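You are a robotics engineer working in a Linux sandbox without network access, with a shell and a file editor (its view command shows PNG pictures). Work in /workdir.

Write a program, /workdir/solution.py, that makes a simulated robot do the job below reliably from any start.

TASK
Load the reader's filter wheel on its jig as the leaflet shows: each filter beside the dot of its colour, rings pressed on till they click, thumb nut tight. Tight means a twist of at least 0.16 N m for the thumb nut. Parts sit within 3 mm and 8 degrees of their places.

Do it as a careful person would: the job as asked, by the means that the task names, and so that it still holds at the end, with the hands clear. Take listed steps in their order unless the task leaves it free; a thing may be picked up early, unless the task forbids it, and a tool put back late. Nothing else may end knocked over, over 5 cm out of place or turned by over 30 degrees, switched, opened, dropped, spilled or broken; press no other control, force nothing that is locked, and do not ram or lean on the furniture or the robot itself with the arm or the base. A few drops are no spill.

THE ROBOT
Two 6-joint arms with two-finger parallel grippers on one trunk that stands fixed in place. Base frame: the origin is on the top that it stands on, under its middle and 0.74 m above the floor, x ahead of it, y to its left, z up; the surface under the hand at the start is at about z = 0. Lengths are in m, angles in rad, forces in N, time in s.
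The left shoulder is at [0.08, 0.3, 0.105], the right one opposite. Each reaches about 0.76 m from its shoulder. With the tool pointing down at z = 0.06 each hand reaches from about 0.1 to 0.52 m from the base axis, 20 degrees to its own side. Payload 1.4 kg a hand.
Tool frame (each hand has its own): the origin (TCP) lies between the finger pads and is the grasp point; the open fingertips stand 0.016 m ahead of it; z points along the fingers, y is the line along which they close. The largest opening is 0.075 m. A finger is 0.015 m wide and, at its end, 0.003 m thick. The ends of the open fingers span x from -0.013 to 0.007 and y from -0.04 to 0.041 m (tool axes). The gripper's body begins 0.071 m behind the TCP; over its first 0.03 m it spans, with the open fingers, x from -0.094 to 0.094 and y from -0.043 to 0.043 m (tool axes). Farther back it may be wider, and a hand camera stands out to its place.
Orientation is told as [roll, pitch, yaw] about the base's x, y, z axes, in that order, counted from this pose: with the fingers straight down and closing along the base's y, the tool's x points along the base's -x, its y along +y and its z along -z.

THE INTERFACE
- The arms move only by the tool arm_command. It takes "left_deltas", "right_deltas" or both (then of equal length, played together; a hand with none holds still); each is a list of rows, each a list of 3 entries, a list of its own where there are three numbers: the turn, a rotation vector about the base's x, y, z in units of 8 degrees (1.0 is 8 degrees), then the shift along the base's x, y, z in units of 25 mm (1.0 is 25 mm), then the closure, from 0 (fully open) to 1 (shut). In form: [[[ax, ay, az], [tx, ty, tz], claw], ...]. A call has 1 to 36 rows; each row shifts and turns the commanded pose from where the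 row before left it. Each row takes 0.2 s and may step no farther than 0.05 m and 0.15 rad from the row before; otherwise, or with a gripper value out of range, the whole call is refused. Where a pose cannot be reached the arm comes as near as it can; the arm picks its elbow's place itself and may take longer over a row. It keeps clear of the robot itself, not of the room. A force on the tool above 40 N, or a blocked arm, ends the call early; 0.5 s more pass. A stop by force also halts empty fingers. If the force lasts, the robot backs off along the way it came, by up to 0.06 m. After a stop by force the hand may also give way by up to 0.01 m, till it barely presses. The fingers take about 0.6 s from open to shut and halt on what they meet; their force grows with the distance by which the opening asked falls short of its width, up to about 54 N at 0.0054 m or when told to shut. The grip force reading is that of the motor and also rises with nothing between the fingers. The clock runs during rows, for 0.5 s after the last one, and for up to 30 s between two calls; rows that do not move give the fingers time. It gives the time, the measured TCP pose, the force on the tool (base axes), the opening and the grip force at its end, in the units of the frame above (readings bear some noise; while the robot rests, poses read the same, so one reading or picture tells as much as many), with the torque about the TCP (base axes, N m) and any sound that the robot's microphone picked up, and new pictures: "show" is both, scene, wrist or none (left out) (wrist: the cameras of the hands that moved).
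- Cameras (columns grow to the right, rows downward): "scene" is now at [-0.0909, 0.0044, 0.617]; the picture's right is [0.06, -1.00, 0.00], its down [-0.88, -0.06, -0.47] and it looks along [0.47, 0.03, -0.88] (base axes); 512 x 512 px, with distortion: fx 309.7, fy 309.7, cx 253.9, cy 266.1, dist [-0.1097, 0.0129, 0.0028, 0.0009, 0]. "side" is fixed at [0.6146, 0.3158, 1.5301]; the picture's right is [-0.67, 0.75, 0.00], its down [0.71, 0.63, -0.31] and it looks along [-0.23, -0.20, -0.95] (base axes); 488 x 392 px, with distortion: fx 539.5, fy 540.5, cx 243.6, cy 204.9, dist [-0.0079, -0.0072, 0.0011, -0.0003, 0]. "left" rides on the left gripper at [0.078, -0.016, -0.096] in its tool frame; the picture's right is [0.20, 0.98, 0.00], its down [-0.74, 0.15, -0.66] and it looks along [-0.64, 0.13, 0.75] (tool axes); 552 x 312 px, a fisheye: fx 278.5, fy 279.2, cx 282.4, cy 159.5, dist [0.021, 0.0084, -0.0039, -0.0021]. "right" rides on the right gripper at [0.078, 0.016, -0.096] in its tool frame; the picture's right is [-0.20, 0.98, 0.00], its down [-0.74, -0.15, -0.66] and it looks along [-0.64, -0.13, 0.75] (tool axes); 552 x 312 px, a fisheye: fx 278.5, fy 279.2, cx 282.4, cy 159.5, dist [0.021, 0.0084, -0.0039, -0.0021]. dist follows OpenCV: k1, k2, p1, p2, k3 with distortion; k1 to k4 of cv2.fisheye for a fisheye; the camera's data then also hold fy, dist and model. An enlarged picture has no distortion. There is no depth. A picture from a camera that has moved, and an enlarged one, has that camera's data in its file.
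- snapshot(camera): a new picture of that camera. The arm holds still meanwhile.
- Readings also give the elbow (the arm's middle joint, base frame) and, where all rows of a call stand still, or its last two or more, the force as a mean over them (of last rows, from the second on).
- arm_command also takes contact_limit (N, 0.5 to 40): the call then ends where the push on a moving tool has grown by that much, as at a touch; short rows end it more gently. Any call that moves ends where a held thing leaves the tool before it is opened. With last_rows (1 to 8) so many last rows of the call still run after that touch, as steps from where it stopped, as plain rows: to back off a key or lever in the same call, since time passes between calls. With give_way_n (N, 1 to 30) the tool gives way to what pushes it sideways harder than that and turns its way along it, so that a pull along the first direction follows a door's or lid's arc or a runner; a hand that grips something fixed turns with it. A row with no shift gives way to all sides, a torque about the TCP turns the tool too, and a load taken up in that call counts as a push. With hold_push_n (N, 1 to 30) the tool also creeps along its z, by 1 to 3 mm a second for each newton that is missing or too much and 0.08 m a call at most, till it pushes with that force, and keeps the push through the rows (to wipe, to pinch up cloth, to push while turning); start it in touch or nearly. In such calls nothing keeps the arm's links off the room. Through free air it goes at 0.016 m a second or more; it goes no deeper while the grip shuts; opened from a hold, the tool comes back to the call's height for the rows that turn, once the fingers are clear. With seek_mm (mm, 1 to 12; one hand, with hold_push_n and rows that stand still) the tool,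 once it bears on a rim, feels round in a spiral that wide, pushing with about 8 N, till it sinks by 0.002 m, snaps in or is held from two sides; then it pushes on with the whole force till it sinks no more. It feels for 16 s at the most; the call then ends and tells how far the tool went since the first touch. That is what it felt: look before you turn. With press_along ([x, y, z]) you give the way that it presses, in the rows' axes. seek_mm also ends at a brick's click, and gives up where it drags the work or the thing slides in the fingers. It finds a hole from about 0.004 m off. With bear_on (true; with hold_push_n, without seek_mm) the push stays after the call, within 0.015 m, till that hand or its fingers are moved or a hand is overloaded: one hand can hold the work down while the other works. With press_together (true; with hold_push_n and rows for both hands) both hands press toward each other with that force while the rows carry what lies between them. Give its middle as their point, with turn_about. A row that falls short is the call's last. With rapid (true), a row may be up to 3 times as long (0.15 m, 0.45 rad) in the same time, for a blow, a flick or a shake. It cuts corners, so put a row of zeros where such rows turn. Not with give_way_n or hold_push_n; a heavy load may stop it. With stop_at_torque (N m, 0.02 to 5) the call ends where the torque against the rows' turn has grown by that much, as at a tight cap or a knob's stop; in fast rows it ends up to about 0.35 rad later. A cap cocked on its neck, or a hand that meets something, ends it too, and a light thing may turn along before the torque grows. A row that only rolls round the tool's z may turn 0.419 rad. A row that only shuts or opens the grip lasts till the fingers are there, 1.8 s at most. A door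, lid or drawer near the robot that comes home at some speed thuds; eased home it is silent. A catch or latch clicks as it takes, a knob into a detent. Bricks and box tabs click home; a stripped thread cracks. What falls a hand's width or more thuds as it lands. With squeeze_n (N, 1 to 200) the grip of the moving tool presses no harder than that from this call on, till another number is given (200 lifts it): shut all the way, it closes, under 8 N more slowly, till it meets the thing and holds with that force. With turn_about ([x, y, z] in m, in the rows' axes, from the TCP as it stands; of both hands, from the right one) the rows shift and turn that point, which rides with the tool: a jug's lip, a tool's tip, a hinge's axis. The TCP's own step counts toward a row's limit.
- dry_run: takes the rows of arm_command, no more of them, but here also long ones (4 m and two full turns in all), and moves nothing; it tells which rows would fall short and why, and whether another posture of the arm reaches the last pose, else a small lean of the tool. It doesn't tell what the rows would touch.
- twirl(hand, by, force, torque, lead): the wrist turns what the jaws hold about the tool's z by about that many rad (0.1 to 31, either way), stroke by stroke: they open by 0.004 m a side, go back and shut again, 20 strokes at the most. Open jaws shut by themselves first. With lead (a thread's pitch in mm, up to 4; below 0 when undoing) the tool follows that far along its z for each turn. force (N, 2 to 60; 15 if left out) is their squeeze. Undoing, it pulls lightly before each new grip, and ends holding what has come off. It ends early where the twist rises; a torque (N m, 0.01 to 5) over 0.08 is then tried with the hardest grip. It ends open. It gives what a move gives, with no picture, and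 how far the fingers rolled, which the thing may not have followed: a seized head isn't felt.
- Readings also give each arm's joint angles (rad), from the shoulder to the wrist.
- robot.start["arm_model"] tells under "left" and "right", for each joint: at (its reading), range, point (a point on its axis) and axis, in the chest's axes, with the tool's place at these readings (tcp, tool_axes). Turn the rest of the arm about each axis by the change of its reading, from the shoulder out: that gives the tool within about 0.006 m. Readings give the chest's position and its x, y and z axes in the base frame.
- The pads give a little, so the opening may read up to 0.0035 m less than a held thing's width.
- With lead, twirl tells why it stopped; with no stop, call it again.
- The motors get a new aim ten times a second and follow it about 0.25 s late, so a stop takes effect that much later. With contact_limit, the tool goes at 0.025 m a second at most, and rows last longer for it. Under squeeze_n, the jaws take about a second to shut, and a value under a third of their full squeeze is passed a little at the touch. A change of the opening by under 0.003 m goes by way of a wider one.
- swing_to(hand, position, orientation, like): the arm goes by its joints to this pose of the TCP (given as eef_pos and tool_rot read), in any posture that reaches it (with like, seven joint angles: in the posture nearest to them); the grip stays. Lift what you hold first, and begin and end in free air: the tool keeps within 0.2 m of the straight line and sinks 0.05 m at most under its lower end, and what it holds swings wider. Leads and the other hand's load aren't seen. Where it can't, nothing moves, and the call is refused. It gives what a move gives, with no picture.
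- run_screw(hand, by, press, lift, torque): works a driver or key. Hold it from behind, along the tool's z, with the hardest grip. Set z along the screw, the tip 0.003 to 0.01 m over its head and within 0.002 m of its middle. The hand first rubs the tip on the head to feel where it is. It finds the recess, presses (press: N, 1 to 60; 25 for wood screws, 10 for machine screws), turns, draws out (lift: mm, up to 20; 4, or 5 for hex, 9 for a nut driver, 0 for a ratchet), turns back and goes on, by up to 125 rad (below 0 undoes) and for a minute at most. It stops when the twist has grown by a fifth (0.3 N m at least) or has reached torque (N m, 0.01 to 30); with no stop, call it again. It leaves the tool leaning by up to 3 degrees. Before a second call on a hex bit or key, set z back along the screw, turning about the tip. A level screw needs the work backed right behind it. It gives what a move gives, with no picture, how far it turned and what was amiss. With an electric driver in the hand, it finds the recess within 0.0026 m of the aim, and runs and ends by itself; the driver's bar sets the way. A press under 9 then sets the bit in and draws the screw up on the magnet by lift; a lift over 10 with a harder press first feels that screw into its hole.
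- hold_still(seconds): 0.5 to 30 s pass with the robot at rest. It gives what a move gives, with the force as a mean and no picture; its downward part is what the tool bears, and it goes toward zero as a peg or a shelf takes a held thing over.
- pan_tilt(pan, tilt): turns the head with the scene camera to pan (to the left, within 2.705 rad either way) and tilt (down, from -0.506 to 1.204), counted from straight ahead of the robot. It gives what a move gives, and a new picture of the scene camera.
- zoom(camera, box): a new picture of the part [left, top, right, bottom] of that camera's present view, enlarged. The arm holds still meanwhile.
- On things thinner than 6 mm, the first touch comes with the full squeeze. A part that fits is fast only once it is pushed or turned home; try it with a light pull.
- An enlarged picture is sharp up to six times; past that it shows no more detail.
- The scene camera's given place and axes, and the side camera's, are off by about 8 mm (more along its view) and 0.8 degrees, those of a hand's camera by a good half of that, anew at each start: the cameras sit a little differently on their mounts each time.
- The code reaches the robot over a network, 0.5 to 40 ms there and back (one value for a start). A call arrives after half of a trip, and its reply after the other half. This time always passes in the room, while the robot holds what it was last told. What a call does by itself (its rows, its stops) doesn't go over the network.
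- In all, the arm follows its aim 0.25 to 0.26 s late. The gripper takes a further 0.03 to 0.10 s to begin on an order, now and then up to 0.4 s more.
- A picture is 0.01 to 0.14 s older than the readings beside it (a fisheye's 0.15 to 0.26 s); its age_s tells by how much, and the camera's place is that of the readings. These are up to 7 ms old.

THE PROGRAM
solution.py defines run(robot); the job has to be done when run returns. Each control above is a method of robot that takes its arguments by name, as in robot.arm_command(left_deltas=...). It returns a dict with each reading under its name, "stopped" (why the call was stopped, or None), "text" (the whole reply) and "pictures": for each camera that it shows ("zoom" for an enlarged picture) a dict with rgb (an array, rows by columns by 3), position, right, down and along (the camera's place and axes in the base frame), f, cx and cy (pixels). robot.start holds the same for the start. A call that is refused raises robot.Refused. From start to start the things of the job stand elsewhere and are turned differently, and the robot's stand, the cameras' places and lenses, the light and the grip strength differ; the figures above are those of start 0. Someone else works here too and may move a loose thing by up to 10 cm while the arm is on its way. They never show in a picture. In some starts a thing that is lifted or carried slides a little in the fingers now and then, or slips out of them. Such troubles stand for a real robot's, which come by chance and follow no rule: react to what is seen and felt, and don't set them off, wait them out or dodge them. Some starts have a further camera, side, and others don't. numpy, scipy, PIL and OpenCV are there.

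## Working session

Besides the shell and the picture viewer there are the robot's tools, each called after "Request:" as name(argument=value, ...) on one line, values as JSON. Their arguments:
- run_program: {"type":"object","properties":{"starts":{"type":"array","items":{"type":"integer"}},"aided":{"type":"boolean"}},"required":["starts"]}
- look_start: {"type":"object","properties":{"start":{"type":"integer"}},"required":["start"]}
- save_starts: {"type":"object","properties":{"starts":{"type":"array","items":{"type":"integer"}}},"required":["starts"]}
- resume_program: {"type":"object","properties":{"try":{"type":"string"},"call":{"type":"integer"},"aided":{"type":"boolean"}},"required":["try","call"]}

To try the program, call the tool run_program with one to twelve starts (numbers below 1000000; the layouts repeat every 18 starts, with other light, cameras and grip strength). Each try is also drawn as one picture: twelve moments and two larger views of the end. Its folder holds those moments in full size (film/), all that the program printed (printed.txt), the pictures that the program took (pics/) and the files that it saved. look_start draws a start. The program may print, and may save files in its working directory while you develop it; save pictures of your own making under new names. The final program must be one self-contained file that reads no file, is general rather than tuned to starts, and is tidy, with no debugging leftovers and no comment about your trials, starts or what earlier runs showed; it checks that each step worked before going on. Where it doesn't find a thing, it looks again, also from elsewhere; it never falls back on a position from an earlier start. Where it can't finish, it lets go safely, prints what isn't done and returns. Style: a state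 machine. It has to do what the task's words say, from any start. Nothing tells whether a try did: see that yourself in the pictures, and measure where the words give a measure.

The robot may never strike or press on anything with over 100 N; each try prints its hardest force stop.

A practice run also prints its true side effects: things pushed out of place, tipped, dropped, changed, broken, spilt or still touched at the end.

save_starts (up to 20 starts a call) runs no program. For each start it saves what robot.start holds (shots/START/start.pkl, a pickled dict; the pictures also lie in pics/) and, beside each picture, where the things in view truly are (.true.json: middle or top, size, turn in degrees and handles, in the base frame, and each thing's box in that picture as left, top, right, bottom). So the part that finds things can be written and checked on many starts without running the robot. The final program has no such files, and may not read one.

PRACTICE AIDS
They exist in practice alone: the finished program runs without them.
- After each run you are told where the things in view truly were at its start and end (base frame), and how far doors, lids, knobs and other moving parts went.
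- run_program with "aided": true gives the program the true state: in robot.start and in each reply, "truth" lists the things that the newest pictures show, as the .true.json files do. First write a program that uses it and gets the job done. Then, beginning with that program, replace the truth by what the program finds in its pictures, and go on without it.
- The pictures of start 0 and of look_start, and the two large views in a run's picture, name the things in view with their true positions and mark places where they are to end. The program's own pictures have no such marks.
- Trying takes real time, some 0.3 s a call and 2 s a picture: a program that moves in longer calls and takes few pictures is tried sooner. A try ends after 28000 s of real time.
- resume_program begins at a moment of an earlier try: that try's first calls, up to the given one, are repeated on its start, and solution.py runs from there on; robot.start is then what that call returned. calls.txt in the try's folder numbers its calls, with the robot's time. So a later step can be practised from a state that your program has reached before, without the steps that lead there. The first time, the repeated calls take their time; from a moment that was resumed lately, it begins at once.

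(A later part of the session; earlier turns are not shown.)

```bash
cd /workdir && wc -l src/*.py && cat dev.py && cat hooks.py && cat build.py
```

```text
   118 src/a_geom.py
   210 src/b_shapes.py
   305 src/c_vision.py
    81 src/d_belief.py
   246 src/e_arm.py
   333 src/f_bench.py
   215 src/g_plan.py
   534 src/h_job.py
  2042 total
import sys
sys.path.insert(0,'/workdir')
from hooks import *
def run(robot):
    job=Job(Rec(robot))
    try: job.run()
    finally: save(job,'job.pkl'); pickle.dump(MEAS,open('meas.pkl','wb'))
"""development only: logging, overlays, replay"""
import pickle, numpy as np, cv2, os, time
import lib
from lib import *
np.set_printoptions(suppress=True,linewidth=220,precision=2)
LOG=open('log.txt','a') if os.path.basename(os.getcwd())!='workdir' else None
def log(*a):
    print(*a,file=LOG,flush=True)
class Rec:
    def __init__(s,robot):
        s.r=robot; s.start=robot.start; s.Refused=robot.Refused; s.n=0; s.f=open('calls.pkl','wb'); s.dump('start',{},robot.start)
    def dump(s,n,k,r):
        r=dict(r); r['pictures']={c:{**p,'rgb':cv2.imencode('.png',p['rgb'],[cv2.IMWRITE_PNG_COMPRESSION,1])[1]} for c,p in r.get('pictures',{}).items()}
        pickle.dump((n,k,r),s.f); s.f.flush()
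    def __getattr__(s,n):
        if n.startswith('__'): raise AttributeError(n)
        f=getattr(s.r,n)
        def g(**k):
            r=f(**k); s.n+=1; s.dump(n,k,r); Rec.count=s.n
            return r
        return g
    def __reduce__(s): return (int,())
Rec.count=0
def calls(run):
    out=[]; f=open(run+'/calls.pkl','rb')
    while True:
        try: n,k,r=pickle.load(f)
        except EOFError: return out
        out.append((n,k,r))
def decode(r):
    r=dict(r); r['pictures']={c:{**p,'rgb':cv2.imdecode(p['rgb'],1)} for c,p in r['pictures'].items()}; return r
class Done(Exception): pass
class Replay:
    class Refused(Exception): pass
    def __init__(s,run): s.c=calls(run); s.start=decode(s.c[0][2]); s.n=0
    def __getattr__(s,n):
        if n.startswith('__'): raise AttributeError(n)
        def g(**k):
            s.n+=1; Rec.count=s.n
            if s.n>=len(s.c) or s.c[s.n][0]!=n: raise Done(f'call {s.n} {n}')
            return decode(s.c[s.n][2])
        return g
    def __reduce__(s): return (int,())
OUT='ov'; DRAW=True; _last=[None,None,None]
def overlay(view,m,frame,tag):
    if not DRAW: return
    os.makedirs(OUT,exist_ok=True)
    if _last[0] is not view: _last[:]=view,np.clip(view.image[:,:,::-1]*1.25,0,255).astype(np.uint8).copy(),0
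    im=_last[1]; px,n,_=m.outline(frame)
    if len(px):
        o,c=view.edges_across(px,n,2)
        for (u,v),g in zip(px,(abs(o)<1)&(c>2.5)): cv2.circle(im,(int(u*16),int(v*16)),14,(0,255,0) if g else (0,0,255),-1,cv2.LINE_AA,4)
    _last[2]+=1; cv2.putText(im,tag,(4,16*_last[2]),0,.5,(0,255,255),1,cv2.LINE_AA)
    cv2.imwrite(f'{OUT}/{Rec.count:04d}.jpg',im,[cv2.IMWRITE_JPEG_QUALITY,92])
NAMES={id(k.shape):k.name for k in (JIG,WHEEL,FILTER,RING,COVER,NUT)}
_best=Matcher.best
def best(s):
    m=_best(s)
    if QUIET: return m
    nm=NAMES.get(id(s.shape),'fingers')
    if m is None: log(f'  [{Rec.count}] match {nm} none'); return m
    d=difference(m.pose,s.guess)
    log(f'  [{Rec.count}] match {nm} share {m.share:.2f} n {m.count:.0f} at',m.pose[:3,3]*1e3,'d',d[:3]/DEG,d[3:]*1e3,'rest',m.rest[3:]*1e3)
    overlay(s.view,s,m.pose,f'{Rec.count} {nm} {m.share:.2f}')
    return m
Matcher.best=best
KINDS={k.name:k for k in (JIG,WHEEL,FILTER,RING,COVER,NUT)}
def save(obj,path):
    class P(pickle.Pickler):
        def persistent_id(s,o):
            if isinstance(o,Kind): return o.name
            if isinstance(o,(Rec,Replay)): return 'robot'
            if isinstance(o,np.ndarray) and o.dtype==np.uint8 and o.ndim==3: return 'img%d,%d'%o.shape[:2]
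    P(open(path,'wb')).dump(obj)
def restore(path,robot):
    class U(pickle.Unpickler):
        def persistent_load(s,i):
            if i.startswith('img'): return np.zeros((*map(int,i[3:].split(',')),3),np.uint8)
            return robot if i=='robot' else KINDS[i]
    return U(open(path,'rb')).load()
_send=Arm.send
def send(s,rows,**k):
    r=_send(s,rows,**k)
    extra={a:b for a,b in r.items() if 'joints allow' not in a and not a.startswith(('left_','right_')) and a not in ('time_s','text','pictures','stopped','chest position','chest axes','head pan, tilt','truth','stops so far')}
    log(f'[{Rec.count}] t={r["time_s"]} {s.side} rows {len(rows)}',k,'at',s.place()*1e3,'yaw %.0f lean %.1f'%(hand_yaw(s.pose())/DEG,180-lean_of(s.pose())/DEG),'open %.1f'%(s.opening*1e3),'lag %.1f %.1f'%(norm(difference(s.reading,s.command)[3:])*1e3,norm(difference(s.reading,s.command)[:3])/DEG),'F',s.force,'M',r[s.side+'_ft_torque'],r['stopped'] or '',extra or '')
    return r
Arm.send=send
import lib as _lib
SAVE_STATES=('choose',)
def _wrap(name):
    f=getattr(Job,name)
    def g(s):
        if name in SAVE_STATES and not isinstance(s.robot,Replay): save(s,f'ck{Rec.count}.pkl')
        t0=time.process_time(); log(f'=== [{Rec.count}] {name.upper()}',s.step.name if s.step and name not in('choose','search','comb') else '')
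        r=f(s)
        if name=='choose' and r is State.APPROACH:
            p=s.plan; log('PLAN',s.step.name,'<-',s.part.name,s.part.place()*1e3,p.arm.side,'lean %.0f'%(lean_of(s.part.pose())/DEG) if s.part.astray else '','cost %.2f tilt %.0f pick %.0f put %s'%(p.cost,p.tilt/DEG,p.pick_yaw/DEG,p.put_yaw if p.put_yaw is None else round(p.put_yaw/DEG)),'' if p.halt is None else ('HALT',p.halt.place*1e3,round(p.halt.yaw/DEG)),'cpu %.1f'%(time.process_time()-t0))
        if name in('survey','search','comb'):
            for t in s.bench.things:
                if t.parent is None: log('FOUND',t.name,t.place()*1e3,round(yaw_of(t.pose())/DEG,1),'lean %.0f'%(lean_of(t.pose())/DEG))
            if name=='survey' and s.bench.clutter: cv2.imwrite('clutter.png',((s.bench.clutter.distances<0)*255).astype(np.uint8))
        if name=='read_dots': log('DOTS',[x.colour for x in s.steps if x.kind is FILTER])
        if name in('align','insert','release','start_nut','turn_nut'): log('  OFFSET',s.offset()*1e3)
        log('   ->',r.name)
        return r
    setattr(Job,name,g)
for _s in State:
    if _s is not State.END: _wrap(_s.name.lower())
_inspect=Job.inspect
def inspect(s):
    r=_inspect(s); log('  OFF',r,s.offset()*1e3,'lean %.1f'%(lean_of(s.part.pose())/DEG),'held',s.part.local()[:3,3]*1e3); return r
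Job.inspect=inspect
def resume(robot,run,n,state='CHOOSE'):
    log("RESUMED",n); robot=Rec(robot); robot.n=Rec.count=n; job=restore(f'/workdir/runs/{run}/ck{n}.pkl',robot); job.run(State[state]); return job
MEAS=[]
_learn=Bench.learn
def learn(s,body,view,match,slack,only_news=False):
    arm=view.camera.parent
    if isinstance(body,Thing) and isinstance(arm,Arm) and not isinstance(body.parent,Arm):
        MEAS.append(dict(n=Rec.count,side=arm.side,joints=arm.joints,reading=arm.reading,name=body.name,loose=body.parent is None,rel=inv(view.pose)@nudged(match.pose,match.rest),
                    noise=match.noise.copy(),at=match.pose,mount=view.camera.local(),opening=arm.opening))
    return _learn(s,body,view,match,slack,only_news)
Bench.learn=learn

QUIET=False
_comb=Bench.comb
def comb(s,view,middle,reach,kind,colours):
    global QUIET
    QUIET=True; n=len(s.things); t0=time.process_time()
    try: _comb(s,view,middle,reach,kind,colours)
    finally: QUIET=False
    t=s.things[-1] if len(s.things)>n else None
    log(f'  [{Rec.count}] comb {kind.name} at',middle*1e3,'cpu %.1f'%(time.process_time()-t0),'nothing' if t is None else (t.name,t.waist()*1e3,'lean %.0f az %.0f'%(lean_of(t.pose())/DEG,np.arctan2(t.pose()[1,2],t.pose()[0,2])/DEG)))
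    if t is not None: overlay(view,Matcher(view,kind.shape,None,None),t.pose(),f'{Rec.count} comb')
Bench.comb=comb
_halt_for=Planner.halt_for
def halt_for(s,arm,thing):
    h=_halt_for(s,arm,thing); log('  HALT slant %.0f'%(slant_of(thing.local())/DEG),h and (h.place*1e3,'cost %.1f yaw %.0f tilt %.0f pitch %.0f'%(h.cost,h.yaw/DEG,h.tilt/DEG,h.pitch/DEG))); return h
Planner.halt_for=halt_for
import sys,glob
parts=[open(f).read().strip('\n') for f in sorted(glob.glob('/workdir/src/*.py'))]
src='\n\n\n'.join(parts)+'\n'
open('/workdir/lib.py','w').write(src)
if len(sys.argv)>1 and sys.argv[1]=='final': open('/workdir/solution.py','w').write(src)
```

```bash
cd /workdir && cat src/h_job.py
```

```text
# ---------------------------------------------------------------- the job

LOOKOUT = 0.07                  # the hand first looks at a part from this height above its grip
ASIDE = 100 * DEG               # how far an idle arm swings out
MOST_ROUNDS = 16                # times that a part is fetched for one step
NUT_SQUEEZE, NUT_TWIST = 35, 0.35
MOST_STROKES = 45


class State(Enum):
    SURVEY = auto()
    CHOOSE = auto()
    SEARCH = auto()
    COMB = auto()
    READ_DOTS = auto()
    REVIEW = auto()
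    APPROACH = auto()
    GRIP = auto()
    CARRY = auto()
    ALIGN = auto()
    INSERT = auto()
    PRESS = auto()
    START_NUT = auto()
    TURN_NUT = auto()
    RELEASE = auto()
    SET_DOWN = auto()
    RECOVER = auto()
    FINISH = auto()
    END = auto()


@dataclass(eq=False)
class Step:
    kind: Kind
    pocket: int = None
    colour: str = ""
    done: bool = False
    part: Thing = None

    @property
    def seat(self):
        """Where its part belongs, on the jig or the wheel."""
        offset = 0 if self.pocket is None else POCKET_RADIUS * heading(POCKET_ANGLES[self.pocket])
        return pose(offset + UP * FITS[self.kind].seat)

    @property
    def name(self):
        where = "" if self.pocket is None else f" at pocket {self.pocket + 1}"
        return f"{self.colour} {self.kind.name}{where}".strip()


class Job:
    """The state machine. Each state is the method of its name, which returns the next state."""

    def __init__(self, robot):
        self.robot, self.bench = robot, Bench(robot)
        self.planner = Planner(self.bench)
        self.steps = [Step(WHEEL), *(Step(kind, pocket) for kind in (FILTER, RING) for pocket in range(6)), Step(COVER), Step(NUT)]
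        self.step = self.part = self.plan = self.wheel = None
        self.rounds = self.searches = self.misfits = self.strokes = 0

    def run(self, state=State.SURVEY):
        while state is not State.END:
            try:
                state = getattr(self, state.name.lower())()
            except self.robot.Refused:
                state = State.END if state is State.FINISH else State.FINISH if state is State.RECOVER else State.RECOVER
        undone = [step.name for step in self.waiting]
        print("Not done: " + ", ".join(undone) if undone else "The filter wheel is loaded.")

    # ------------------------------------------------------------ what is at hand

    @property
    def waiting(self):
        return [step for step in self.steps if not step.done]

    @property
    def arm(self):
        return self.plan.arm

    @property
    def base(self):
        return self.wheel or self.bench.jig

    def seat(self, step=None):
        return self.base.pose() @ (step or self.step).seat

    def holding(self):
        return self.part is not None and self.part.parent is self.arm and self.arm.opening > self.part.kind.width - 0.007

    def missing(self, kind):
        """The colours of the parts of this kind that are still needed but not known to be anywhere."""
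        steps = [step for step in self.waiting if step.kind is kind]
        found = [thing.colour for thing in self.bench.loose() if thing.kind is kind]
        if kind is not FILTER:
            return [""] * (len(steps) - len(found))
        return [colour for colour in HUES if colour not in found and any(step.colour in (colour, "") for step in steps)]

    def all_found(self):
        return not any(self.missing(kind) for kind in PARTS)

    def hand_for(self, frame):
        """Where the tool has to be for the part in it to stand at frame."""
        hand = frame @ inv(self.part.local())
        if self.part.kind.mark:
            return hand
        return frame @ upright((0, 0, 0), self.plan.put_yaw - hand_yaw(hand)) @ inv(self.part.local())

    def offset(self):
        """How far the part is from its seat."""
        return self.part.place() - self.seat()[:3, 3]

    # ------------------------------------------------------------ moving about and looking round

    def travel(self, arm, goal, snug=True):
        load = self.part if self.part is not None and self.part.parent is arm else None
        return arm.glide(self.planner.way(arm, goal, load), 0.035, snug)

    def park(self, arm, swing=ASIDE):
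        """Takes the arm up and out of the way: to its own side, or straight ahead."""
        azimuth = swing * np.sign(arm.chain.foot[1])
        goal = pose(arm.chain.foot + (0.37 if swing else 0.3) * heading(azimuth) + 0.21 * UP, tool_rotation(azimuth, 30 * DEG))
        if norm(arm.place() - goal[:3, 3]) > 0.04:
            self.travel(arm, goal, snug=False)

    def make_way(self, arm):
        for other in self.bench.arms:
            if other is not arm:
                self.park(other)

    def panorama(self):
        return [self.bench.head.face(np.array([0.25, y, 0])) for y in (-0.45, 0.45, 0)]

    def lookouts(self, places, radius, most_visits=6):
        """Rounds of views of the places: the head's with the arms aside and ahead, then a hand's of the first ones."""
        bench = self.bench
        for swing in (ASIDE, 0):
            for arm in bench.arms:
                self.park(arm, swing)
            yield ((bench.gaze(place, radius), place) for place in places)
        for place in places[:most_visits]:
            arm = min(bench.arms, key=lambda arm: norm(place - arm.chain.foot))
            azimuth, distance = arm.chain.azimuth(place), norm((place - arm.chain.foot)[:2])
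            reach = np.clip(distance - 0.12, 0.15, 0.36)
            self.make_way(arm)
            self.travel(arm, pose(arm.chain.foot + reach * heading(azimuth) + 0.17 * UP,
                                  tool_rotation(azimuth, np.interp(distance, (0.2, 0.55), (0, 28 * DEG)))), snug=False)
            yield [(bench.look(arm, place, radius), place)]

    def find(self, kinds, middle, enough):
        """Scans the table round middle for these kinds till enough() holds; tells whether it does."""
        places = [middle * (1, 1, 0) + (x, y, 0) for y in (0, -0.28, 0.28) for x in (0.07, -0.18)]
        for views in self.lookouts(places, 0.2):
            for view, place in views:
                self.bench.scan(view, place, 0.2, kinds)
            if enough():
                return True
        return False

    # ------------------------------------------------------------ finding and choosing

    def survey(self):
        bench, eye = self.bench, self.bench.head.pose()
        ahead = np.array([0.36, 0.45 * eye[1, 2] / eye[0, 2], 0])
        views = self.panorama()
        for arm in bench.arms:
            bench.calibrate(arm)
            self.park(arm)
        views += self.panorama()
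        if not self.find([JIG], ahead, lambda: bench.loose(JIG)):
            return State.FINISH
        bench.jig = bench.loose(JIG)[0]
        bench.sight(bench.jig, bench.gaze(bench.jig.place(), 0.13), PUSHED)
        self.find(PARTS, bench.jig.place(), self.all_found)
        bench.clutter = Clutter(bench.jig, views, bench.things, [arm.chain.foot for arm in bench.arms])
        return State.CHOOSE

    def search(self):
        self.searches += 1
        for thing in self.bench.loose():
            self.bench.forget(thing)
        return State.CHOOSE if self.find(PARTS, self.bench.jig.place(), self.all_found) else State.COMB

    def comb(self):
        """Looks closely, patch by patch from where the last part was lost, for parts that have tumbled or lie on something."""
        bench, kind = self.bench, self.waiting[0].kind
        reach = 0.06 if kind.radius > 0.05 else 0.095
        pitch, start = 1.4 * reach, (self.part or bench.jig).place() * (1, 1, 0)
        places = [start + (x * pitch, y * pitch, 0.01) for x in range(-8, 9) for y in range(-12, 13)]
        places = [place for place in places if 0.02 < place[0] < 0.68 and abs(place[1] - bench.jig.place()[1]) < 0.58]
        places.sort(key=lambda place: norm(place - start))
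        for views in self.lookouts(places[:36], reach + kind.radius + 0.005, 5):
            for view, place in views:
                bench.scan(view, place, reach, [kind])
                if self.missing(kind):
                    bench.comb(view, place, reach, kind, self.missing(kind))
                if not self.missing(kind):
                    return State.CHOOSE
        return State.CHOOSE

    def read_dots(self):
        """Gives each pocket the colour of its dot."""
        bench, wheel, names = self.bench, self.wheel, [None] * 6
        for [(view, _)] in self.lookouts([wheel.place()], 0.085):
            if bench.sight(wheel, view, FIXED):
                names = [dot_name(view, wheel.pose(), angle) or name for angle, name in zip(POCKET_ANGLES, names)]
            unseen = set(HUES) - set(names)
            if len(unseen) == names.count(None) <= 1:
                for step in self.steps:
                    if step.kind is FILTER:
                        step.colour = names[step.pocket] or unseen.pop()
                return State.CHOOSE
        return State.FINISH

    def review(self):
        """A ring wouldn't go on. If the filter under it doesn't sit right, that is to be done again."""
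        below = next(step for step in self.steps if step.kind is FILTER and step.pocket == self.step.pocket)
        if not any(self.seated(below, below.part, view) for [(view, _)] in self.lookouts([below.part.place()], 0.1)):
            below.done, self.part = False, below.part
            self.bench.forget(below.part)
            return State.COMB
        return State.CHOOSE

    def options(self, choices):
        """Plans for these pairs of a step and an upright part, the best first."""
        planner, picks, puts = self.planner, {}, {}
        for step, thing in choices:
            if thing not in picks:
                picks[thing] = {arm: planner.grips(arm, thing, thing.kind.hold(thing.pose())) for arm in self.bench.arms}
            if step not in puts:
                puts[step] = {arm: planner.fittings(arm, thing, self.seat(step)) for arm in self.bench.arms}
        options = [(planner.direct(thing, self.seat(step), picks[thing], puts[step]), step, thing) for step, thing in choices]
        options.sort(key=lambda option: option[0].cost)
        if options and options[0][0].cost > 3:
            for step, thing in {thing: (step, thing) for _, step, thing in options[::-1]}.values():
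                options.append((planner.indirect(thing, self.seat(step), picks[thing], puts[step]), step, thing))
        return options

    def choose(self):
        """Of the steps that are due, picks the easiest, its part and the grip. Parts that lie astray come first."""
        bench = self.bench
        self.rounds += 1
        if not self.waiting or self.rounds > MOST_ROUNDS:
            return State.FINISH
        kind = self.waiting[0].kind
        if kind is FILTER and not self.waiting[0].colour:
            return State.READ_DOTS
        choices = [(step, thing) for step in self.waiting if step.kind is kind for thing in bench.loose(kind, step.colour)]
        for astray in (True, False):
            some = [(step, thing) for step, thing in choices if thing.astray == astray]
            tumbled = {thing: step for step, thing in some if lean_of(thing.pose()) > UPRIGHT}
            options = [(self.planner.righting(arm, thing), step, thing) for thing, step in tumbled.items() for arm in bench.arms]
            options += self.options([(step, thing) for step, thing in some if thing not in tumbled])
            best = min(options, key=lambda option: option[0].cost, default=None)
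            if best is not None and best[0].cost < np.inf:
                (self.plan, self.step, self.part), self.misfits = best, 0
                return State.APPROACH
        return State.SEARCH if self.searches < 4 else State.FINISH

    # ------------------------------------------------------------ fetching a part

    def grip_place(self):
        return grip_pose(self.part.kind.hold(self.part.pose()), self.plan.pick_yaw, self.plan.tilt)

    def approach(self):
        """Goes above the part and sees that it is there and that the fingers have room round it."""
        bench, arm, part, plan = self.bench, self.arm, self.part, self.plan
        self.make_way(arm)
        arm.closure = 1 - (part.kind.width + OPEN_PLAY) / 0.075
        if plan.put_yaw is not None and (part.kind is WHEEL or not arm.has_bearings):
            # A loose part may have been moved, so it is no good as the first thing for a hand to go by.
            self.travel(arm, raised(grip_pose(part.kind.hold(self.seat()), plan.put_yaw, plan.tilt), FITS[part.kind].hover))
            bench.take_bearings(self.base, bench.look(arm, self.base.place() + 0.01 * UP, 0.12))
        if not self.travel(arm, backed(self.grip_place(), LOOKOUT)):
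            return State.RECOVER
        place = part.place()
        view = bench.look(arm, place, 0.12)
        bench.find_again(part, view)
        bench.refresh(view, place, 0.08)
        if part not in bench.things or not self.planner.allows(arm, part, self.grip_place()):
            return State.CHOOSE
        if not self.travel(arm, raised(self.grip_place(), APPROACH)):
            return State.RECOVER
        if not bench.sight(part, bench.look(arm, part.waist(), part.kind.radius + 0.015), ROLLED if part.astray else PUSHED):
            return State.RECOVER
        return State.GRIP

    def grip(self):
        bench, arm, part = self.bench, self.arm, self.part
        goal, kind = self.grip_place(), part.kind
        for _ in range(3):
            if not arm.move(goal):
                return State.RECOVER
            miss = norm(arm.place() - goal[:3, 3])
            if not 2 * MM < miss < 5 * MM:
                break
        if miss > 3 * MM:
            return State.RECOVER
        arm.set_opening(0)
        if not -5 * MM < arm.opening - kind.width < 2 * MM:
            return State.RECOVER
        # The fingers centre the part between them and square it.
        held = inv(arm.pose()) @ part.pose()
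        squared = rot(np.cross(held[:3, 2], held[:3, 2] * (1, 0, 1))) @ held[:3, :3]
        part.attach(arm, kind.about(apply(held, UP * kind.waist) * (1, 0, 1), squared), GRIPPED)
        arm.move(raised(arm.pose(), APPROACH))
        if not self.holding():
            return State.RECOVER
        if not bench.sight(part, bench.look(arm, part.waist(), kind.radius + 0.012), SLIPPED):
            return State.SET_DOWN
        return State.SET_DOWN if self.plan.put_yaw is None else State.CARRY

    def carry(self):
        goal = self.hand_for(raised(self.seat(), FITS[self.part.kind].hover))
        return State.ALIGN if self.travel(self.arm, goal) and self.holding() else State.RECOVER

    # ------------------------------------------------------------ fitting it

    def inspect(self):
        """Looks at the part in the hand and at what it goes on; tells whether the part shows."""
        bench, part = self.bench, self.part
        view = bench.look(self.arm, part.place() + 0.005 * UP, FITS[part.kind].view)
        seen = bench.sight(part, view, SLIPPED, only_news=True)
        bench.take_bearings(self.base, view)
        return seen

    def align(self):
        """Brings the part down to its gate, right above its seat."""
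        fit, arm = FITS[self.part.kind], self.arm
        stops = [((0, 0, fit.gate), 0.8 * MM)]
        if self.part.kind is WHEEL and self.offset()[2] > fit.gate + 0.01:
            # The stud passes the flat side of the wheel's bore first.
            stops[:0] = [((MM, 0, fit.hover), MM), ((MM, 0, fit.gate), 3 * MM)]
        seen, sure = self.inspect(), arm.has_bearings
        for aim, tolerance in stops:
            for leeway in np.array([0, 0.1, 0.3, 0.5, 0.8, 1.7]) * MM:
                goal = self.seat() @ pose(aim)
                miss = self.part.place() - goal[:3, 3]
                if seen and sure and norm(miss[:2]) < tolerance + leeway and abs(miss[2]) < 3 * MM:
                    break
                goal = goal if seen and sure else raised(self.part.pose(), 0.005)
                if not arm.move(self.hand_for(goal), snug=True) or not self.holding():
                    return State.RECOVER
                seen, sure = self.inspect(), sure or arm.has_bearings
            else:
                return State.SET_DOWN
        # If the part has slid, the fingers may now be in the way of its last bit.
        last = raised(self.hand_for(self.seat()), 3 * MM)
        if self.planner.costs(arm, last[None], 0, self.part.kind.width, self.part)[0] == np.inf:
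            return State.SET_DOWN
        return State.START_NUT if self.part.kind is NUT else State.INSERT

    def insert(self):
        """Lowers the part bit by bit. Where it lags behind, it has met a rim, and the hand feels for the hole."""
        arm, felt = self.arm, False
        aim = self.offset()[2]
        while aim > MM:
            depth = aim + 0.5 * MM if aim < 0.013 else 0.009
            arm.lower(depth)
            aim -= depth
            if not self.holding():
                return State.RECOVER
            if self.offset()[2] - max(aim, 0) > 4 * MM:
                if felt:
                    return self.misfit()
                arm.send([arm.row()] * 2, hold_push_n=8, seek_mm=3, press_along=[0, 0, -1])
                felt, aim = True, self.offset()[2]
        self.inspect()
        if self.offset()[2] > 4 * MM or norm(self.offset()[:2]) > 4 * MM:
            return self.misfit()
        return State.PRESS if self.part.kind is RING else State.RELEASE

    def misfit(self):
        """Lifts the part off again, to try anew from above or with another grip."""
        self.misfits += 1
        self.arm.move(raised(self.arm.pose(), max(FITS[self.part.kind].gate - self.offset()[2], 0)), 0.004)
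        return State.RECOVER if not self.holding() else State.ALIGN if self.misfits < 3 else State.SET_DOWN

    def press(self):
        """Presses a ring till it clicks."""
        arm = self.arm
        for push in (8, 16, 24):
            if "snap" in arm.heard:
                break
            arm.send([arm.row()] * 8, hold_push_n=push, press_along=[0, 0, -1])
        return State.RELEASE if "snap" in arm.heard else self.misfit()

    def stroke(self, angle, pace=7 * DEG, **options):
        """Turns the hand clockwise about the stud; tells whether the twist stopped it."""
        arm, axis = self.arm, pose(self.part.place())
        turns = np.linspace(0, -angle, int(angle / pace) + 2)
        readings = arm.readings_for([axis @ upright((0, 0, 0), turn) @ inv(axis) @ arm.pose() for turn in turns])
        rows = [arm.row(difference(after, before)) for before, after in zip(readings, readings[1:])]
        return "torque" in (arm.send(rows + [arm.row()] * 2, stop_at_torque=NUT_TWIST, **options)["stopped"] or "")

    def start_nut(self):
        """Sets the nut on the stud, gives it its first stroke, and tries it with a light pull."""
        arm, nut = self.arm, self.part
        lengths = self.planner.strokes(arm, nut, self.seat())[1]
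        length = lengths[np.abs(wrap(YAWS - self.plan.put_yaw)).argmin(), np.abs(TILTS - self.plan.tilt).argmin()]
        arm.lower(self.offset()[2] - 0.005)
        self.stroke(max(length, 40 * DEG), hold_push_n=3, press_along=[0, 0, -1])
        height = self.offset()[2]
        arm.lower(-0.007)
        if self.holding() and self.offset()[2] - height > 4 * MM:
            self.misfits += 1
            return State.CARRY if self.misfits < 4 else State.SET_DOWN
        arm.lower(0.007)
        self.let_go(pose(UP * (FITS[NUT].seat + height)))
        self.strokes = 0
        return State.TURN_NUT

    def turn_nut(self):
        """Takes the nut anew and turns it by a stroke. It is tight when it stands on its seat and bears the twist."""
        bench, arm, nut = self.bench, self.arm, self.part
        self.strokes += 1
        costs, lengths = self.planner.strokes(arm, nut, self.seat())
        if self.strokes > MOST_STROKES or costs.min() == np.inf:
            return State.FINISH
        best = np.unravel_index((costs + 0.5 * np.abs(TILTS - self.plan.tilt)).argmin(), costs.shape)
        tilt, back = TILTS[best[1]], (YAWS[best[0]] - hand_yaw(arm.pose()) + 1) % (2 * np.pi) - 1
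        yaws = hand_yaw(arm.pose()) + np.linspace(0, back, 12)
        tilts = np.linspace(self.plan.tilt, tilt, 12)
        arm.glide(arm.readings_for([grip_pose(NUT.hold(nut.pose()), *angles) for angles in zip(yaws, tilts)]), 0.035)
        self.plan.tilt = tilt
        bench.belief.widen(nut.block, spread(0, (0, 0, 0.5)))
        view = bench.look(arm, nut.place() + 0.005 * UP, FITS[NUT].view)
        bench.take_bearings(self.base, view)
        bench.sight(nut, view, SLIPPED)
        grip = grip_pose(NUT.hold(nut.pose()), yaws[-1], tilt)
        if norm(arm.place() - grip[:3, 3]) > 2 * MM:
            arm.move(grip)
        arm.set_opening(0, squeeze_n=NUT_SQUEEZE)
        if arm.opening < NUT.width - 7 * MM:
            return State.RECOVER
        push = {"hold_push_n": 3, "press_along": [0, 0, -1]} if self.strokes > 2 and self.offset()[2] > 6 * MM else {}
        self.step.done = self.stroke(lengths[best], **push) and self.offset()[2] < 2 * MM and self.bears_twist()
        arm.set_opening(NUT.width + OPEN_PLAY)
        return State.FINISH if self.step.done else State.TURN_NUT

    def bears_twist(self):
        """Turns on in small steps; tells whether the twist, read at rest, reaches what is wanted."""
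        arm, axis = self.arm, pose(self.part.place())
        for _ in range(10):
            before, after = arm.readings_for([arm.pose(), axis @ upright((0, 0, 0), -2 * DEG) @ inv(axis) @ arm.pose()])
            if arm.send([arm.row(difference(after, before))] + [arm.row()] * 2)[f"{arm.side}_ft_torque"][2] > NUT_TWIST:
                return True
        return False

    def let_go(self, seat):
        self.arm.ease()
        self.arm.set_opening(self.part.kind.width + (OPEN_PLAY if self.part.kind is NUT else RELEASE_PLAY))
        self.part.attach(self.base, seat, spread((0.3, 0.3, 1), (0.3, 0.3, 0.5)))

    def seated(self, step, part, view):
        """Whether the view shows the part flat on the step's seat."""
        if not (self.bench.take_bearings(self.base, view) and self.bench.sight(part, view, SEATED, strict=True)):
            return False
        miss = difference(part.local(), step.seat)
        return norm(miss[3:]) < 2.5 * MM and norm(miss[:2]) < 5 * DEG

    def release(self):
        """Lets go, and sees that the part sits where it belongs. Of a ring, the click has told that already."""
        arm, part, step = self.arm, self.part, self.step
        self.let_go(step.seat)
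        for height in (0.03, 0.015, 0.015):
            self.travel(arm, raised(arm.pose(), height), snug=False)
            if self.seated(step, part, self.bench.look(arm, part.place() + 0.005 * UP, FITS[part.kind].view)) or part.kind is RING:
                if step.part is None:
                    self.rounds = self.searches = 0
                step.done, step.part, self.wheel = True, part, self.wheel or part
                return State.CHOOSE
        return State.RECOVER

    # ------------------------------------------------------------ when it doesn't go straight

    def set_down(self):
        """Lays the part on the table, as planned or at any free place, to take it anew."""
        arm, part, kind = self.arm, self.part, self.part.kind
        if norm(self.offset()[:2]) < 0.01 and self.offset()[2] < FITS[kind].hover:
            arm.move(raised(arm.pose(), FITS[kind].hover - self.offset()[2]), 0.004)
        halt = self.plan.halt or self.planner.halt_for(arm, part)
        if halt is None:
            return State.FINISH

        def hand(height):
            return raised(kind.resting(halt.place, tool_rotation(halt.yaw, halt.tilt) @ part.local()[:3, :3]), height) @ inv(part.local())

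        if not self.travel(arm, hand(APPROACH)) or not self.holding():
            return State.RECOVER
        self.bench.sight(part, self.bench.look(arm, part.waist(), kind.radius + 0.02), SLIPPED, only_news=True)
        arm.move(hand(0.006))
        arm.lower(kind.rims(part.pose())[:, 2].min() + 1.5 * MM)
        arm.ease()
        arm.set_opening(kind.width + OPEN_PLAY)
        if halt.pitch:
            part.attach(None, kind.resting(part.waist(), rot(UP * halt.yaw) @ rot((0, halt.pitch, 0))), ROLLED)
        else:
            part.attach(None, upright(part.waist() * (1, 1, 0), yaw_of(part.pose())), PUSHED)
        self.travel(arm, raised(arm.pose(), APPROACH), snug=False)
        return State.REVIEW if kind is RING and self.misfits > 2 else State.CHOOSE

    def recover(self):
        """Backs off. A part that isn't in the hand as it should be is looked for anew."""
        if self.plan is None:
            return State.FINISH
        bench, arm, part = self.bench, self.arm, self.part
        self.rounds += 1
        if part.parent is None:
            self.planner.failed.append((arm, self.grip_place()))
        if not self.holding() and not self.step.done:
            bench.forget(part)
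            arm.set_opening(part.kind.width + OPEN_PLAY)
        self.travel(arm, backed(arm.pose(), 0.04), snug=False)
        if self.rounds > MOST_ROUNDS:
            return State.FINISH
        return State.SET_DOWN if self.holding() else State.SEARCH

    def finish(self):
        """Lets go of whatever is still held, on what lies below it, and takes both hands clear."""
        if self.plan is not None:
            arm = self.arm
            if self.holding():
                arm.send(arm.rows([raised(arm.command, -self.part.place()[2])], 0.004), contact_limit=12)
                self.part.attach(None, self.part.pose(), PUSHED)
            arm.set_opening(max(arm.opening, self.part.kind.width + OPEN_PLAY))
            self.travel(arm, raised(arm.pose(), 0.04), snug=False)
        for arm in self.bench.arms:
            self.park(arm)
        return State.END


def run(robot):
    Job(robot).run()
```

```bash
cd /workdir && cat src/a_geom.py src/b_shapes.py
```

```text
from dataclasses import dataclass
from enum import Enum, auto
from itertools import product

import cv2
import numpy as np
from scipy.spatial.transform import Rotation

MM = 1e-3
DEG = np.pi / 180
UP = np.array([0.0, 0.0, 1.0])
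TOOL_DOWN = np.diag([-1.0, 1.0, -1.0])
UPRIGHT = 7 * DEG               # a part that leans by more counts as tumbled


# ---------------------------------------------------------------- poses (4 x 4 matrices)

def rot(vector):
    return cv2.Rodrigues(np.asarray(vector, float).reshape(3, 1))[0]


def rotvec(matrix):
    return Rotation.from_matrix(matrix[:3, :3]).as_rotvec()


def pose(position=(0, 0, 0), rotation=None):
    out = np.eye(4)
    out[:3, 3] = position
    if rotation is not None:
        out[:3, :3] = rotation
    return out


def upright(position, yaw=0.0):
    return pose(position, rot(UP * yaw))


def inv(frame):
    return pose(-frame[:3, :3].T @ frame[:3, 3], frame[:3, :3].T)


def apply(frame, points):
    return np.asarray(points, float) @ frame[:3, :3].T + frame[:3, 3]


def nudged(frame, step):
    """The frame turned by step[:3] about its own origin and shifted by step[3:]."""
    return pose(frame[:3, 3] + step[3:], rot(step[:3]) @ frame[:3, :3])


def difference(frame, origin):
    """The step that nudges origin onto frame."""
    return np.r_[rotvec(frame[:3, :3] @ origin[:3, :3].T), frame[:3, 3] - origin[:3, 3]]


def yaw_of(frame):
    return np.arctan2(frame[1, 0], frame[0, 0])


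def lean_of(frame):
    return np.arccos(np.clip(frame[2, 2], -1, 1))


def wrap(angle):
    return (angle + np.pi) % (2 * np.pi) - np.pi


def heading(angle):
    return np.array([np.cos(angle), np.sin(angle), 0.0])


def norm(vector):
    return float(np.linalg.norm(vector))


def tool_rotation(yaw, tilt):
    """Fingers down and closing level, then leaning by tilt so that they point along yaw."""
    return rot(UP * yaw) @ rot([0, -tilt, 0]) @ TOOL_DOWN


def skew(vector):
    x, y, z = vector
    return np.array([[0, -z, y], [z, 0, -x], [-y, x, 0]])


def carried(lever):
    """Maps a step (turn, shift) about one point to the same step about a point lever away."""
    out = np.eye(6)
    out[3:, :3] = -skew(lever)
    return out


def turned(rotation):
    """Maps a step (turn, shift) from a frame's own axes to the axes that it is given in."""
    return np.kron(np.eye(2), rotation[:3, :3])


def spread(turn_deg, shift_mm):
    """Standard deviations of a step (turn, shift)."""
    return np.r_[np.broadcast_to(turn_deg, 3) * DEG, np.broadcast_to(shift_mm, 3) * MM]


def raised(frame, height):
    return pose(frame[:3, 3] + UP * height, frame[:3, :3])


def backed(tool, height):
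    """The tool drawn back along its fingers till it has risen by height."""
    return tool @ pose(UP * height / min(tool[2, 2], -0.7))


def ring_of_points(frame, radius, height):
    angles = np.arange(24) * 15 * DEG
    return apply(frame, np.c_[radius * np.cos(angles), radius * np.sin(angles), np.full(24, height)])


def spread_over(frames, points):
    return np.einsum("nij,kj->nki", frames[:, :3, :3], points) + frames[:, None, :3, 3]
# ---------------------------------------------------------------- what the things look like

class Shape:
    """Edges to look for and tubes that hide them, in a thing's own frame. Sizes are given in mm."""

    def __init__(self):
        self.points, self.tangents = np.zeros((0, 3)), np.zeros((0, 3))
        self.walls, self.tubes = [], []

    def _add(self, points, tangents):
        self.points = np.vstack([self.points, points * MM])
        self.tangents = np.vstack([self.tangents, tangents])
        return self

    def circle(self, radius, z, count, at=(0, 0)):
        angle = (np.arange(count) + 0.5) * 2 * np.pi / count
        cos, sin = np.cos(angle), np.sin(angle)
        return self._add(np.c_[at[0] + radius * cos, at[1] + radius * sin, z + 0 * cos], np.c_[-sin, cos, 0 * cos])

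    def line(self, start, end, count):
        way = np.subtract(end, start)
        return self._add(start + np.linspace(0.12, 0.88, count)[:, None] * way, np.tile(way / norm(way), (count, 1)))

    def triangle(self, tip, base, half_width, z):
        corners = [(tip, 0, z), (base, half_width, z), (base, -half_width, z)]
        for index in range(3):
            self.line(corners[index], corners[index - 1], 7)
        return self

    def wall(self, radius, low, high):
        """A round wall about the axis, of which the two side lines are seen."""
        self.walls.append((radius * MM, np.linspace(low, high, 10)[1:-1] * MM))
        return self

    def tube(self, inner, outer, low, high, at=(0, 0)):
        self.tubes.append(np.array([*at, inner, outer, low, high]) * MM)
        return self

    def round_part(self):
        """The same shape with only those edges that look alike however it is turned about its axis."""
        shape, keep = Shape(), np.abs((self.points * self.tangents).sum(axis=1)) < 1e-9
        shape.points, shape.tangents, shape.walls = self.points[keep], self.tangents[keep], self.walls
        shape.tubes = [tube for tube in self.tubes if not tube[:2].any()]
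        return shape

    def hides(self, points, eye, margin=-0.2 * MM):
        """Which of the points the tubes, grown by margin, hide from the eye."""
        rays, hidden = eye - points, np.zeros(len(points), bool)
        for x, y, inner, outer, low, high in self.tubes:
            ends = (np.array([[low - margin], [high + margin]]) - points[:, 2]) / rays[:, 2]
            first, last = np.maximum(ends.min(0), 0), np.minimum(ends.max(0), 1)
            start, flat = points[:, :2] - (x, y), rays[:, :2]
            middle = np.clip(-(start * flat).sum(1) / (flat * flat).sum(1), first, last)
            near, one, two = (np.linalg.norm(start + t[:, None] * flat, axis=1) for t in (middle, first, last))
            hidden |= (last > first) & (near < outer + margin) & (np.maximum(one, two) > inner - margin * (inner > 0))
        return hidden

    def outline(self, eye):
        """The edge points that the eye sees, and the edges' directions there."""
        points, tangents = [self.points], [self.tangents]
        for radius, heights in self.walls:
            opening = np.arccos(min(radius / np.hypot(eye[0], eye[1]), 1))
            for side in (-1, 1):
                points.append(radius * heading(np.arctan2(eye[1], eye[0]) + side * opening) + heights[:, None] * UP)
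                tangents.append(np.tile(UP, (len(heights), 1)))
        points, tangents = np.vstack(points), np.vstack(tangents)
        seen = ~self.hides(points, eye)
        return points[seen], tangents[seen]


POCKET_ANGLES = (30 + 60 * np.arange(6)) * DEG
POCKET_RADIUS = 52 * MM
DOT_RADIUS = 26.5 * MM


def jig_shape():
    shape = Shape().circle(64, 14, 110).triangle(68.8, 79.6, 6.4, 8).wall(4, 40, 62).circle(2.9, 64.2, 12)
    corners = [(80, 90, 7.3), (80, -90, 7.3), (-80, -90, 7.3), (-80, 90, 7.3)]
    for index, (x, y, _) in enumerate(corners):
        shape.line(corners[index], corners[index - 1], 30)
        shape.circle(1.7, 10.4, 8, at=(68.8 * np.sign(x), 78.4 * np.sign(y)))
    return shape.tube(0, 64, 0, 14).tube(0, 7, 0, 37).tube(0, 4, 0, 63)


def wheel_shape():
    shape = Shape().circle(72.3, 8, 110).circle(72.3, 0, 110).circle(14, 25.6, 32).circle(7.35, 25.6, 16)
    shape.triangle(71.1, 60, 6.1, 8).tube(7.35, 14, 0, 25.6).tube(69, 72.3, 0, 8).tube(7.35, 38, 0, 8)
    for angle in POCKET_ANGLES:
        at = heading(angle)[:2] * POCKET_RADIUS / MM
        shape.circle(5.2, 8, 16, at=heading(angle)[:2] * DOT_RADIUS / MM)
        shape.circle(15.55, 10.85, 24, at).circle(13.8, 10.85, 24, at).circle(9.9, 0.2, 20, at)
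        shape.tube(13.8, 27, 0, 8, at).tube(13.8, 15.55, 0, 10.85, at).tube(9.9, 15.55, 0.2, 3, at)
    return shape


def filter_shape():
    shape = Shape().circle(12.4, 16.7, 64).circle(12.5, 0.8, 64).circle(9.5, 17, 48).circle(9.5, 0.5, 48)
    return shape.wall(12.5, 1, 16.6).tube(0, 12.4, 0.8, 16.7)


def ring_shape():
    shape = Shape().circle(19.5, 15, 80).circle(19.5, 0.5, 80).circle(10.5, 15, 56)
    shape.circle(10.5, 12.6, 40).circle(16.35, 1.4, 64).circle(17.5, 0, 48)
    return shape.wall(19.5, 0.5, 15).tube(10.5, 19.5, 12.6, 15).tube(16.35, 19.5, 1.4, 15).tube(17.5, 19.5, 0.3, 15)


def cover_shape():
    shape = Shape().circle(71, 3.3, 120).circle(14, 16.9, 48).circle(4.25, 17, 20).circle(14, 3.3, 48)
    return shape.wall(14, 3.3, 17).tube(4.25, 14, 0, 16.9)


def nut_shape():
    shape = Shape().circle(14.8, 22.6, 64).circle(14.8, 10.8, 64).circle(10.5, 0.4, 40).circle(4.2, 0.3, 20)
    return shape.wall(14.8, 10.8, 22.6).wall(10.5, 0.4, 10.4).tube(0, 14.8, 10.8, 22.6).tube(0, 10.5, 0.4, 11)


def fingers_shape(opening):
    """The outline of the two fingers as the hand's camera sees it."""
    shape = Shape()
    edges = [((5.5, 3.1, 14.5), (5.3, 7.2, -8), 16), ((-9.2, 0, 13.3), (-30, 0, -14.4), 20),
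             ((5.5, 0.8, 16), (5.5, 2.4, 16), 4), ((3.5, 0, 16), (-2.5, 0, 16), 5)]
    for side in (-1, 1):
        for start, end, count in edges:
            shape.line(*[np.array([x, side * (opening / MM / 2 + y), z]) for x, y, z in (start, end)], count)
    return shape


# A finger's sections from the tip back, in mm: z, lowest x, highest x, thickness.
FINGER_SECTIONS = [(16, -7.5, 5.5, 3), (-12, -28.5, 6, 8.5), (-35, -50, 7, 22), (-56, -88, 8, 35)]


def finger_pieces(opening):
    """The corners of the convex pieces that the fingers are made of, in the tool frame."""
    return [np.array([(x * MM, side * (opening / 2 + y * MM), z * MM)
                      for z, low, high, thickness in pair for x in (low, high) for y in (0, thickness)])
            for side in (-1, 1) for pair in zip(FINGER_SECTIONS, FINGER_SECTIONS[1:])]


def hand_points(opening, side):
    """Points on the fingers, the gripper's body, the wrist and the camera on its stalk, in the tool frame."""
    sections, points = np.array(FINGER_SECTIONS)[::-1], []
    for z in (16, 11, 5, -3, -12, -22, -33, -44, -56):
        low, high, thickness = (np.interp(z, sections[:, 0], sections[:, column]) for column in (1, 2, 3))
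        points += [(x, sign * (opening / MM / 2 + y), z) for x in np.linspace(low, high, int((high - low) / 7) + 2)
                   for y in (0, thickness) for sign in (-1, 1)]
    points += [(x, y, z) for x in np.linspace(-94, 6, 6) for y in np.linspace(-43, 43, 5) for z in (-71, -100)]
    points += [(-44, 0, z) + 34 * heading(angle * DEG) for angle in range(0, 360, 45) for z in (-140, -180)]
    camera = np.array([88, -18 if side == "left" else 18, -108])
    points += [camera + 19 * np.array(way) / norm(way) for way in product((-1, 0, 1), repeat=3) if any(way)]
    return np.vstack([points, np.linspace((-10, 0, -125), camera, 6)]) * MM


@dataclass(frozen=True, eq=False)
class Kind:
    name: str
    shape: Shape
    bulk: tuple                 # (radius, height) of the upright cylinders that it fills, the widest first
    face: tuple                 # (height, radius) of the circles by which it is spotted
    bite: float = 0.0           # how far down from its top the fingertips reach
    waist: float = 0.0          # the height of the middle of the wall that the fingers take
    most_lean: float = np.pi    # beyond this it looks the same again, or can't be stood up
    mark: tuple = None          # the triangle that gives its direction: x, z, +1 if light or -1 if dark, places it might have
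    least_share: float = 0.45   # of its outline that has to show for it to count as seen
    sure_share: float = 0.65    # and for there to be no doubt how it lies

    @property
    def radius(self):
        return self.bulk[0][0]

    @property
    def height(self):
        return self.bulk[-1][1]

    @property
    def width(self):
        """Across the place where the fingers take it."""
        return 2 * self.bulk[-1][0]

    def rims(self, frame):
        """Points on the rims of its bulk."""
        return np.vstack([ring_of_points(frame, radius, z) for radius, height in self.bulk for z in (0, height)])

    def about(self, point, rotation):
        """Its pose with its waist at the point."""
        return pose(point - rotation[:3, 2] * self.waist, rotation[:3, :3])

    def resting(self, point, rotation):
        """Its pose on the table with its waist above the point."""
        frame = self.about(point, rotation)
        return raised(frame, -self.rims(frame)[:, 2].min())

    def hold(self, frame):
        """The point below its waist to which the fingertips reach."""
        lean = lean_of(frame)
        depth = (self.waist + self.bite - self.height) * abs(np.cos(lean)) + 5 * MM * np.sin(lean)
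        return apply(frame, UP * self.waist) - UP * depth


JIG = Kind("jig", jig_shape(), ((0.064, 0.0143), (0.007, 0.037), (0.004, 0.064)), ((0.0143, 0.064),),
           mark=(0.076, 0.008, -1, 2))
WHEEL = Kind("wheel", wheel_shape(), ((0.073, 0.0105), (0.014, 0.026)), ((0.006, 0.073),), 0.012, 0.019, 45 * DEG,
             mark=(0.064, 0.008, 1, 6))
FILTER = Kind("filter", filter_shape(), ((0.0125, 0.017),), ((0.017, 0.01245), (0.017, 0.0091)), 0.0075, 0.00875, 90 * DEG)
RING = Kind("ring", ring_shape(), ((0.0195, 0.015),), ((0.015, 0.01945), (0.015, 0.01025)), 0.010, 0.008)
COVER = Kind("cover", cover_shape(), ((0.071, 0.003), (0.014, 0.017)), ((0.002, 0.0705), (0.017, 0.0139)), 0.011, 0.0115, 45 * DEG)
NUT = Kind("nut", nut_shape(), ((0.015, 0.024),), ((0.023, 0.0146),), 0.012, 0.0167, least_share=0.36, sure_share=0.48)
PARTS = (WHEEL, COVER, FILTER, RING, NUT)

HUES = {"red": 4, "orange": 26, "yellow": 47, "green": 137, "blue": 216, "purple": 264}
BRASS_HUE, TURQUOISE_HUE = 42, 187
```

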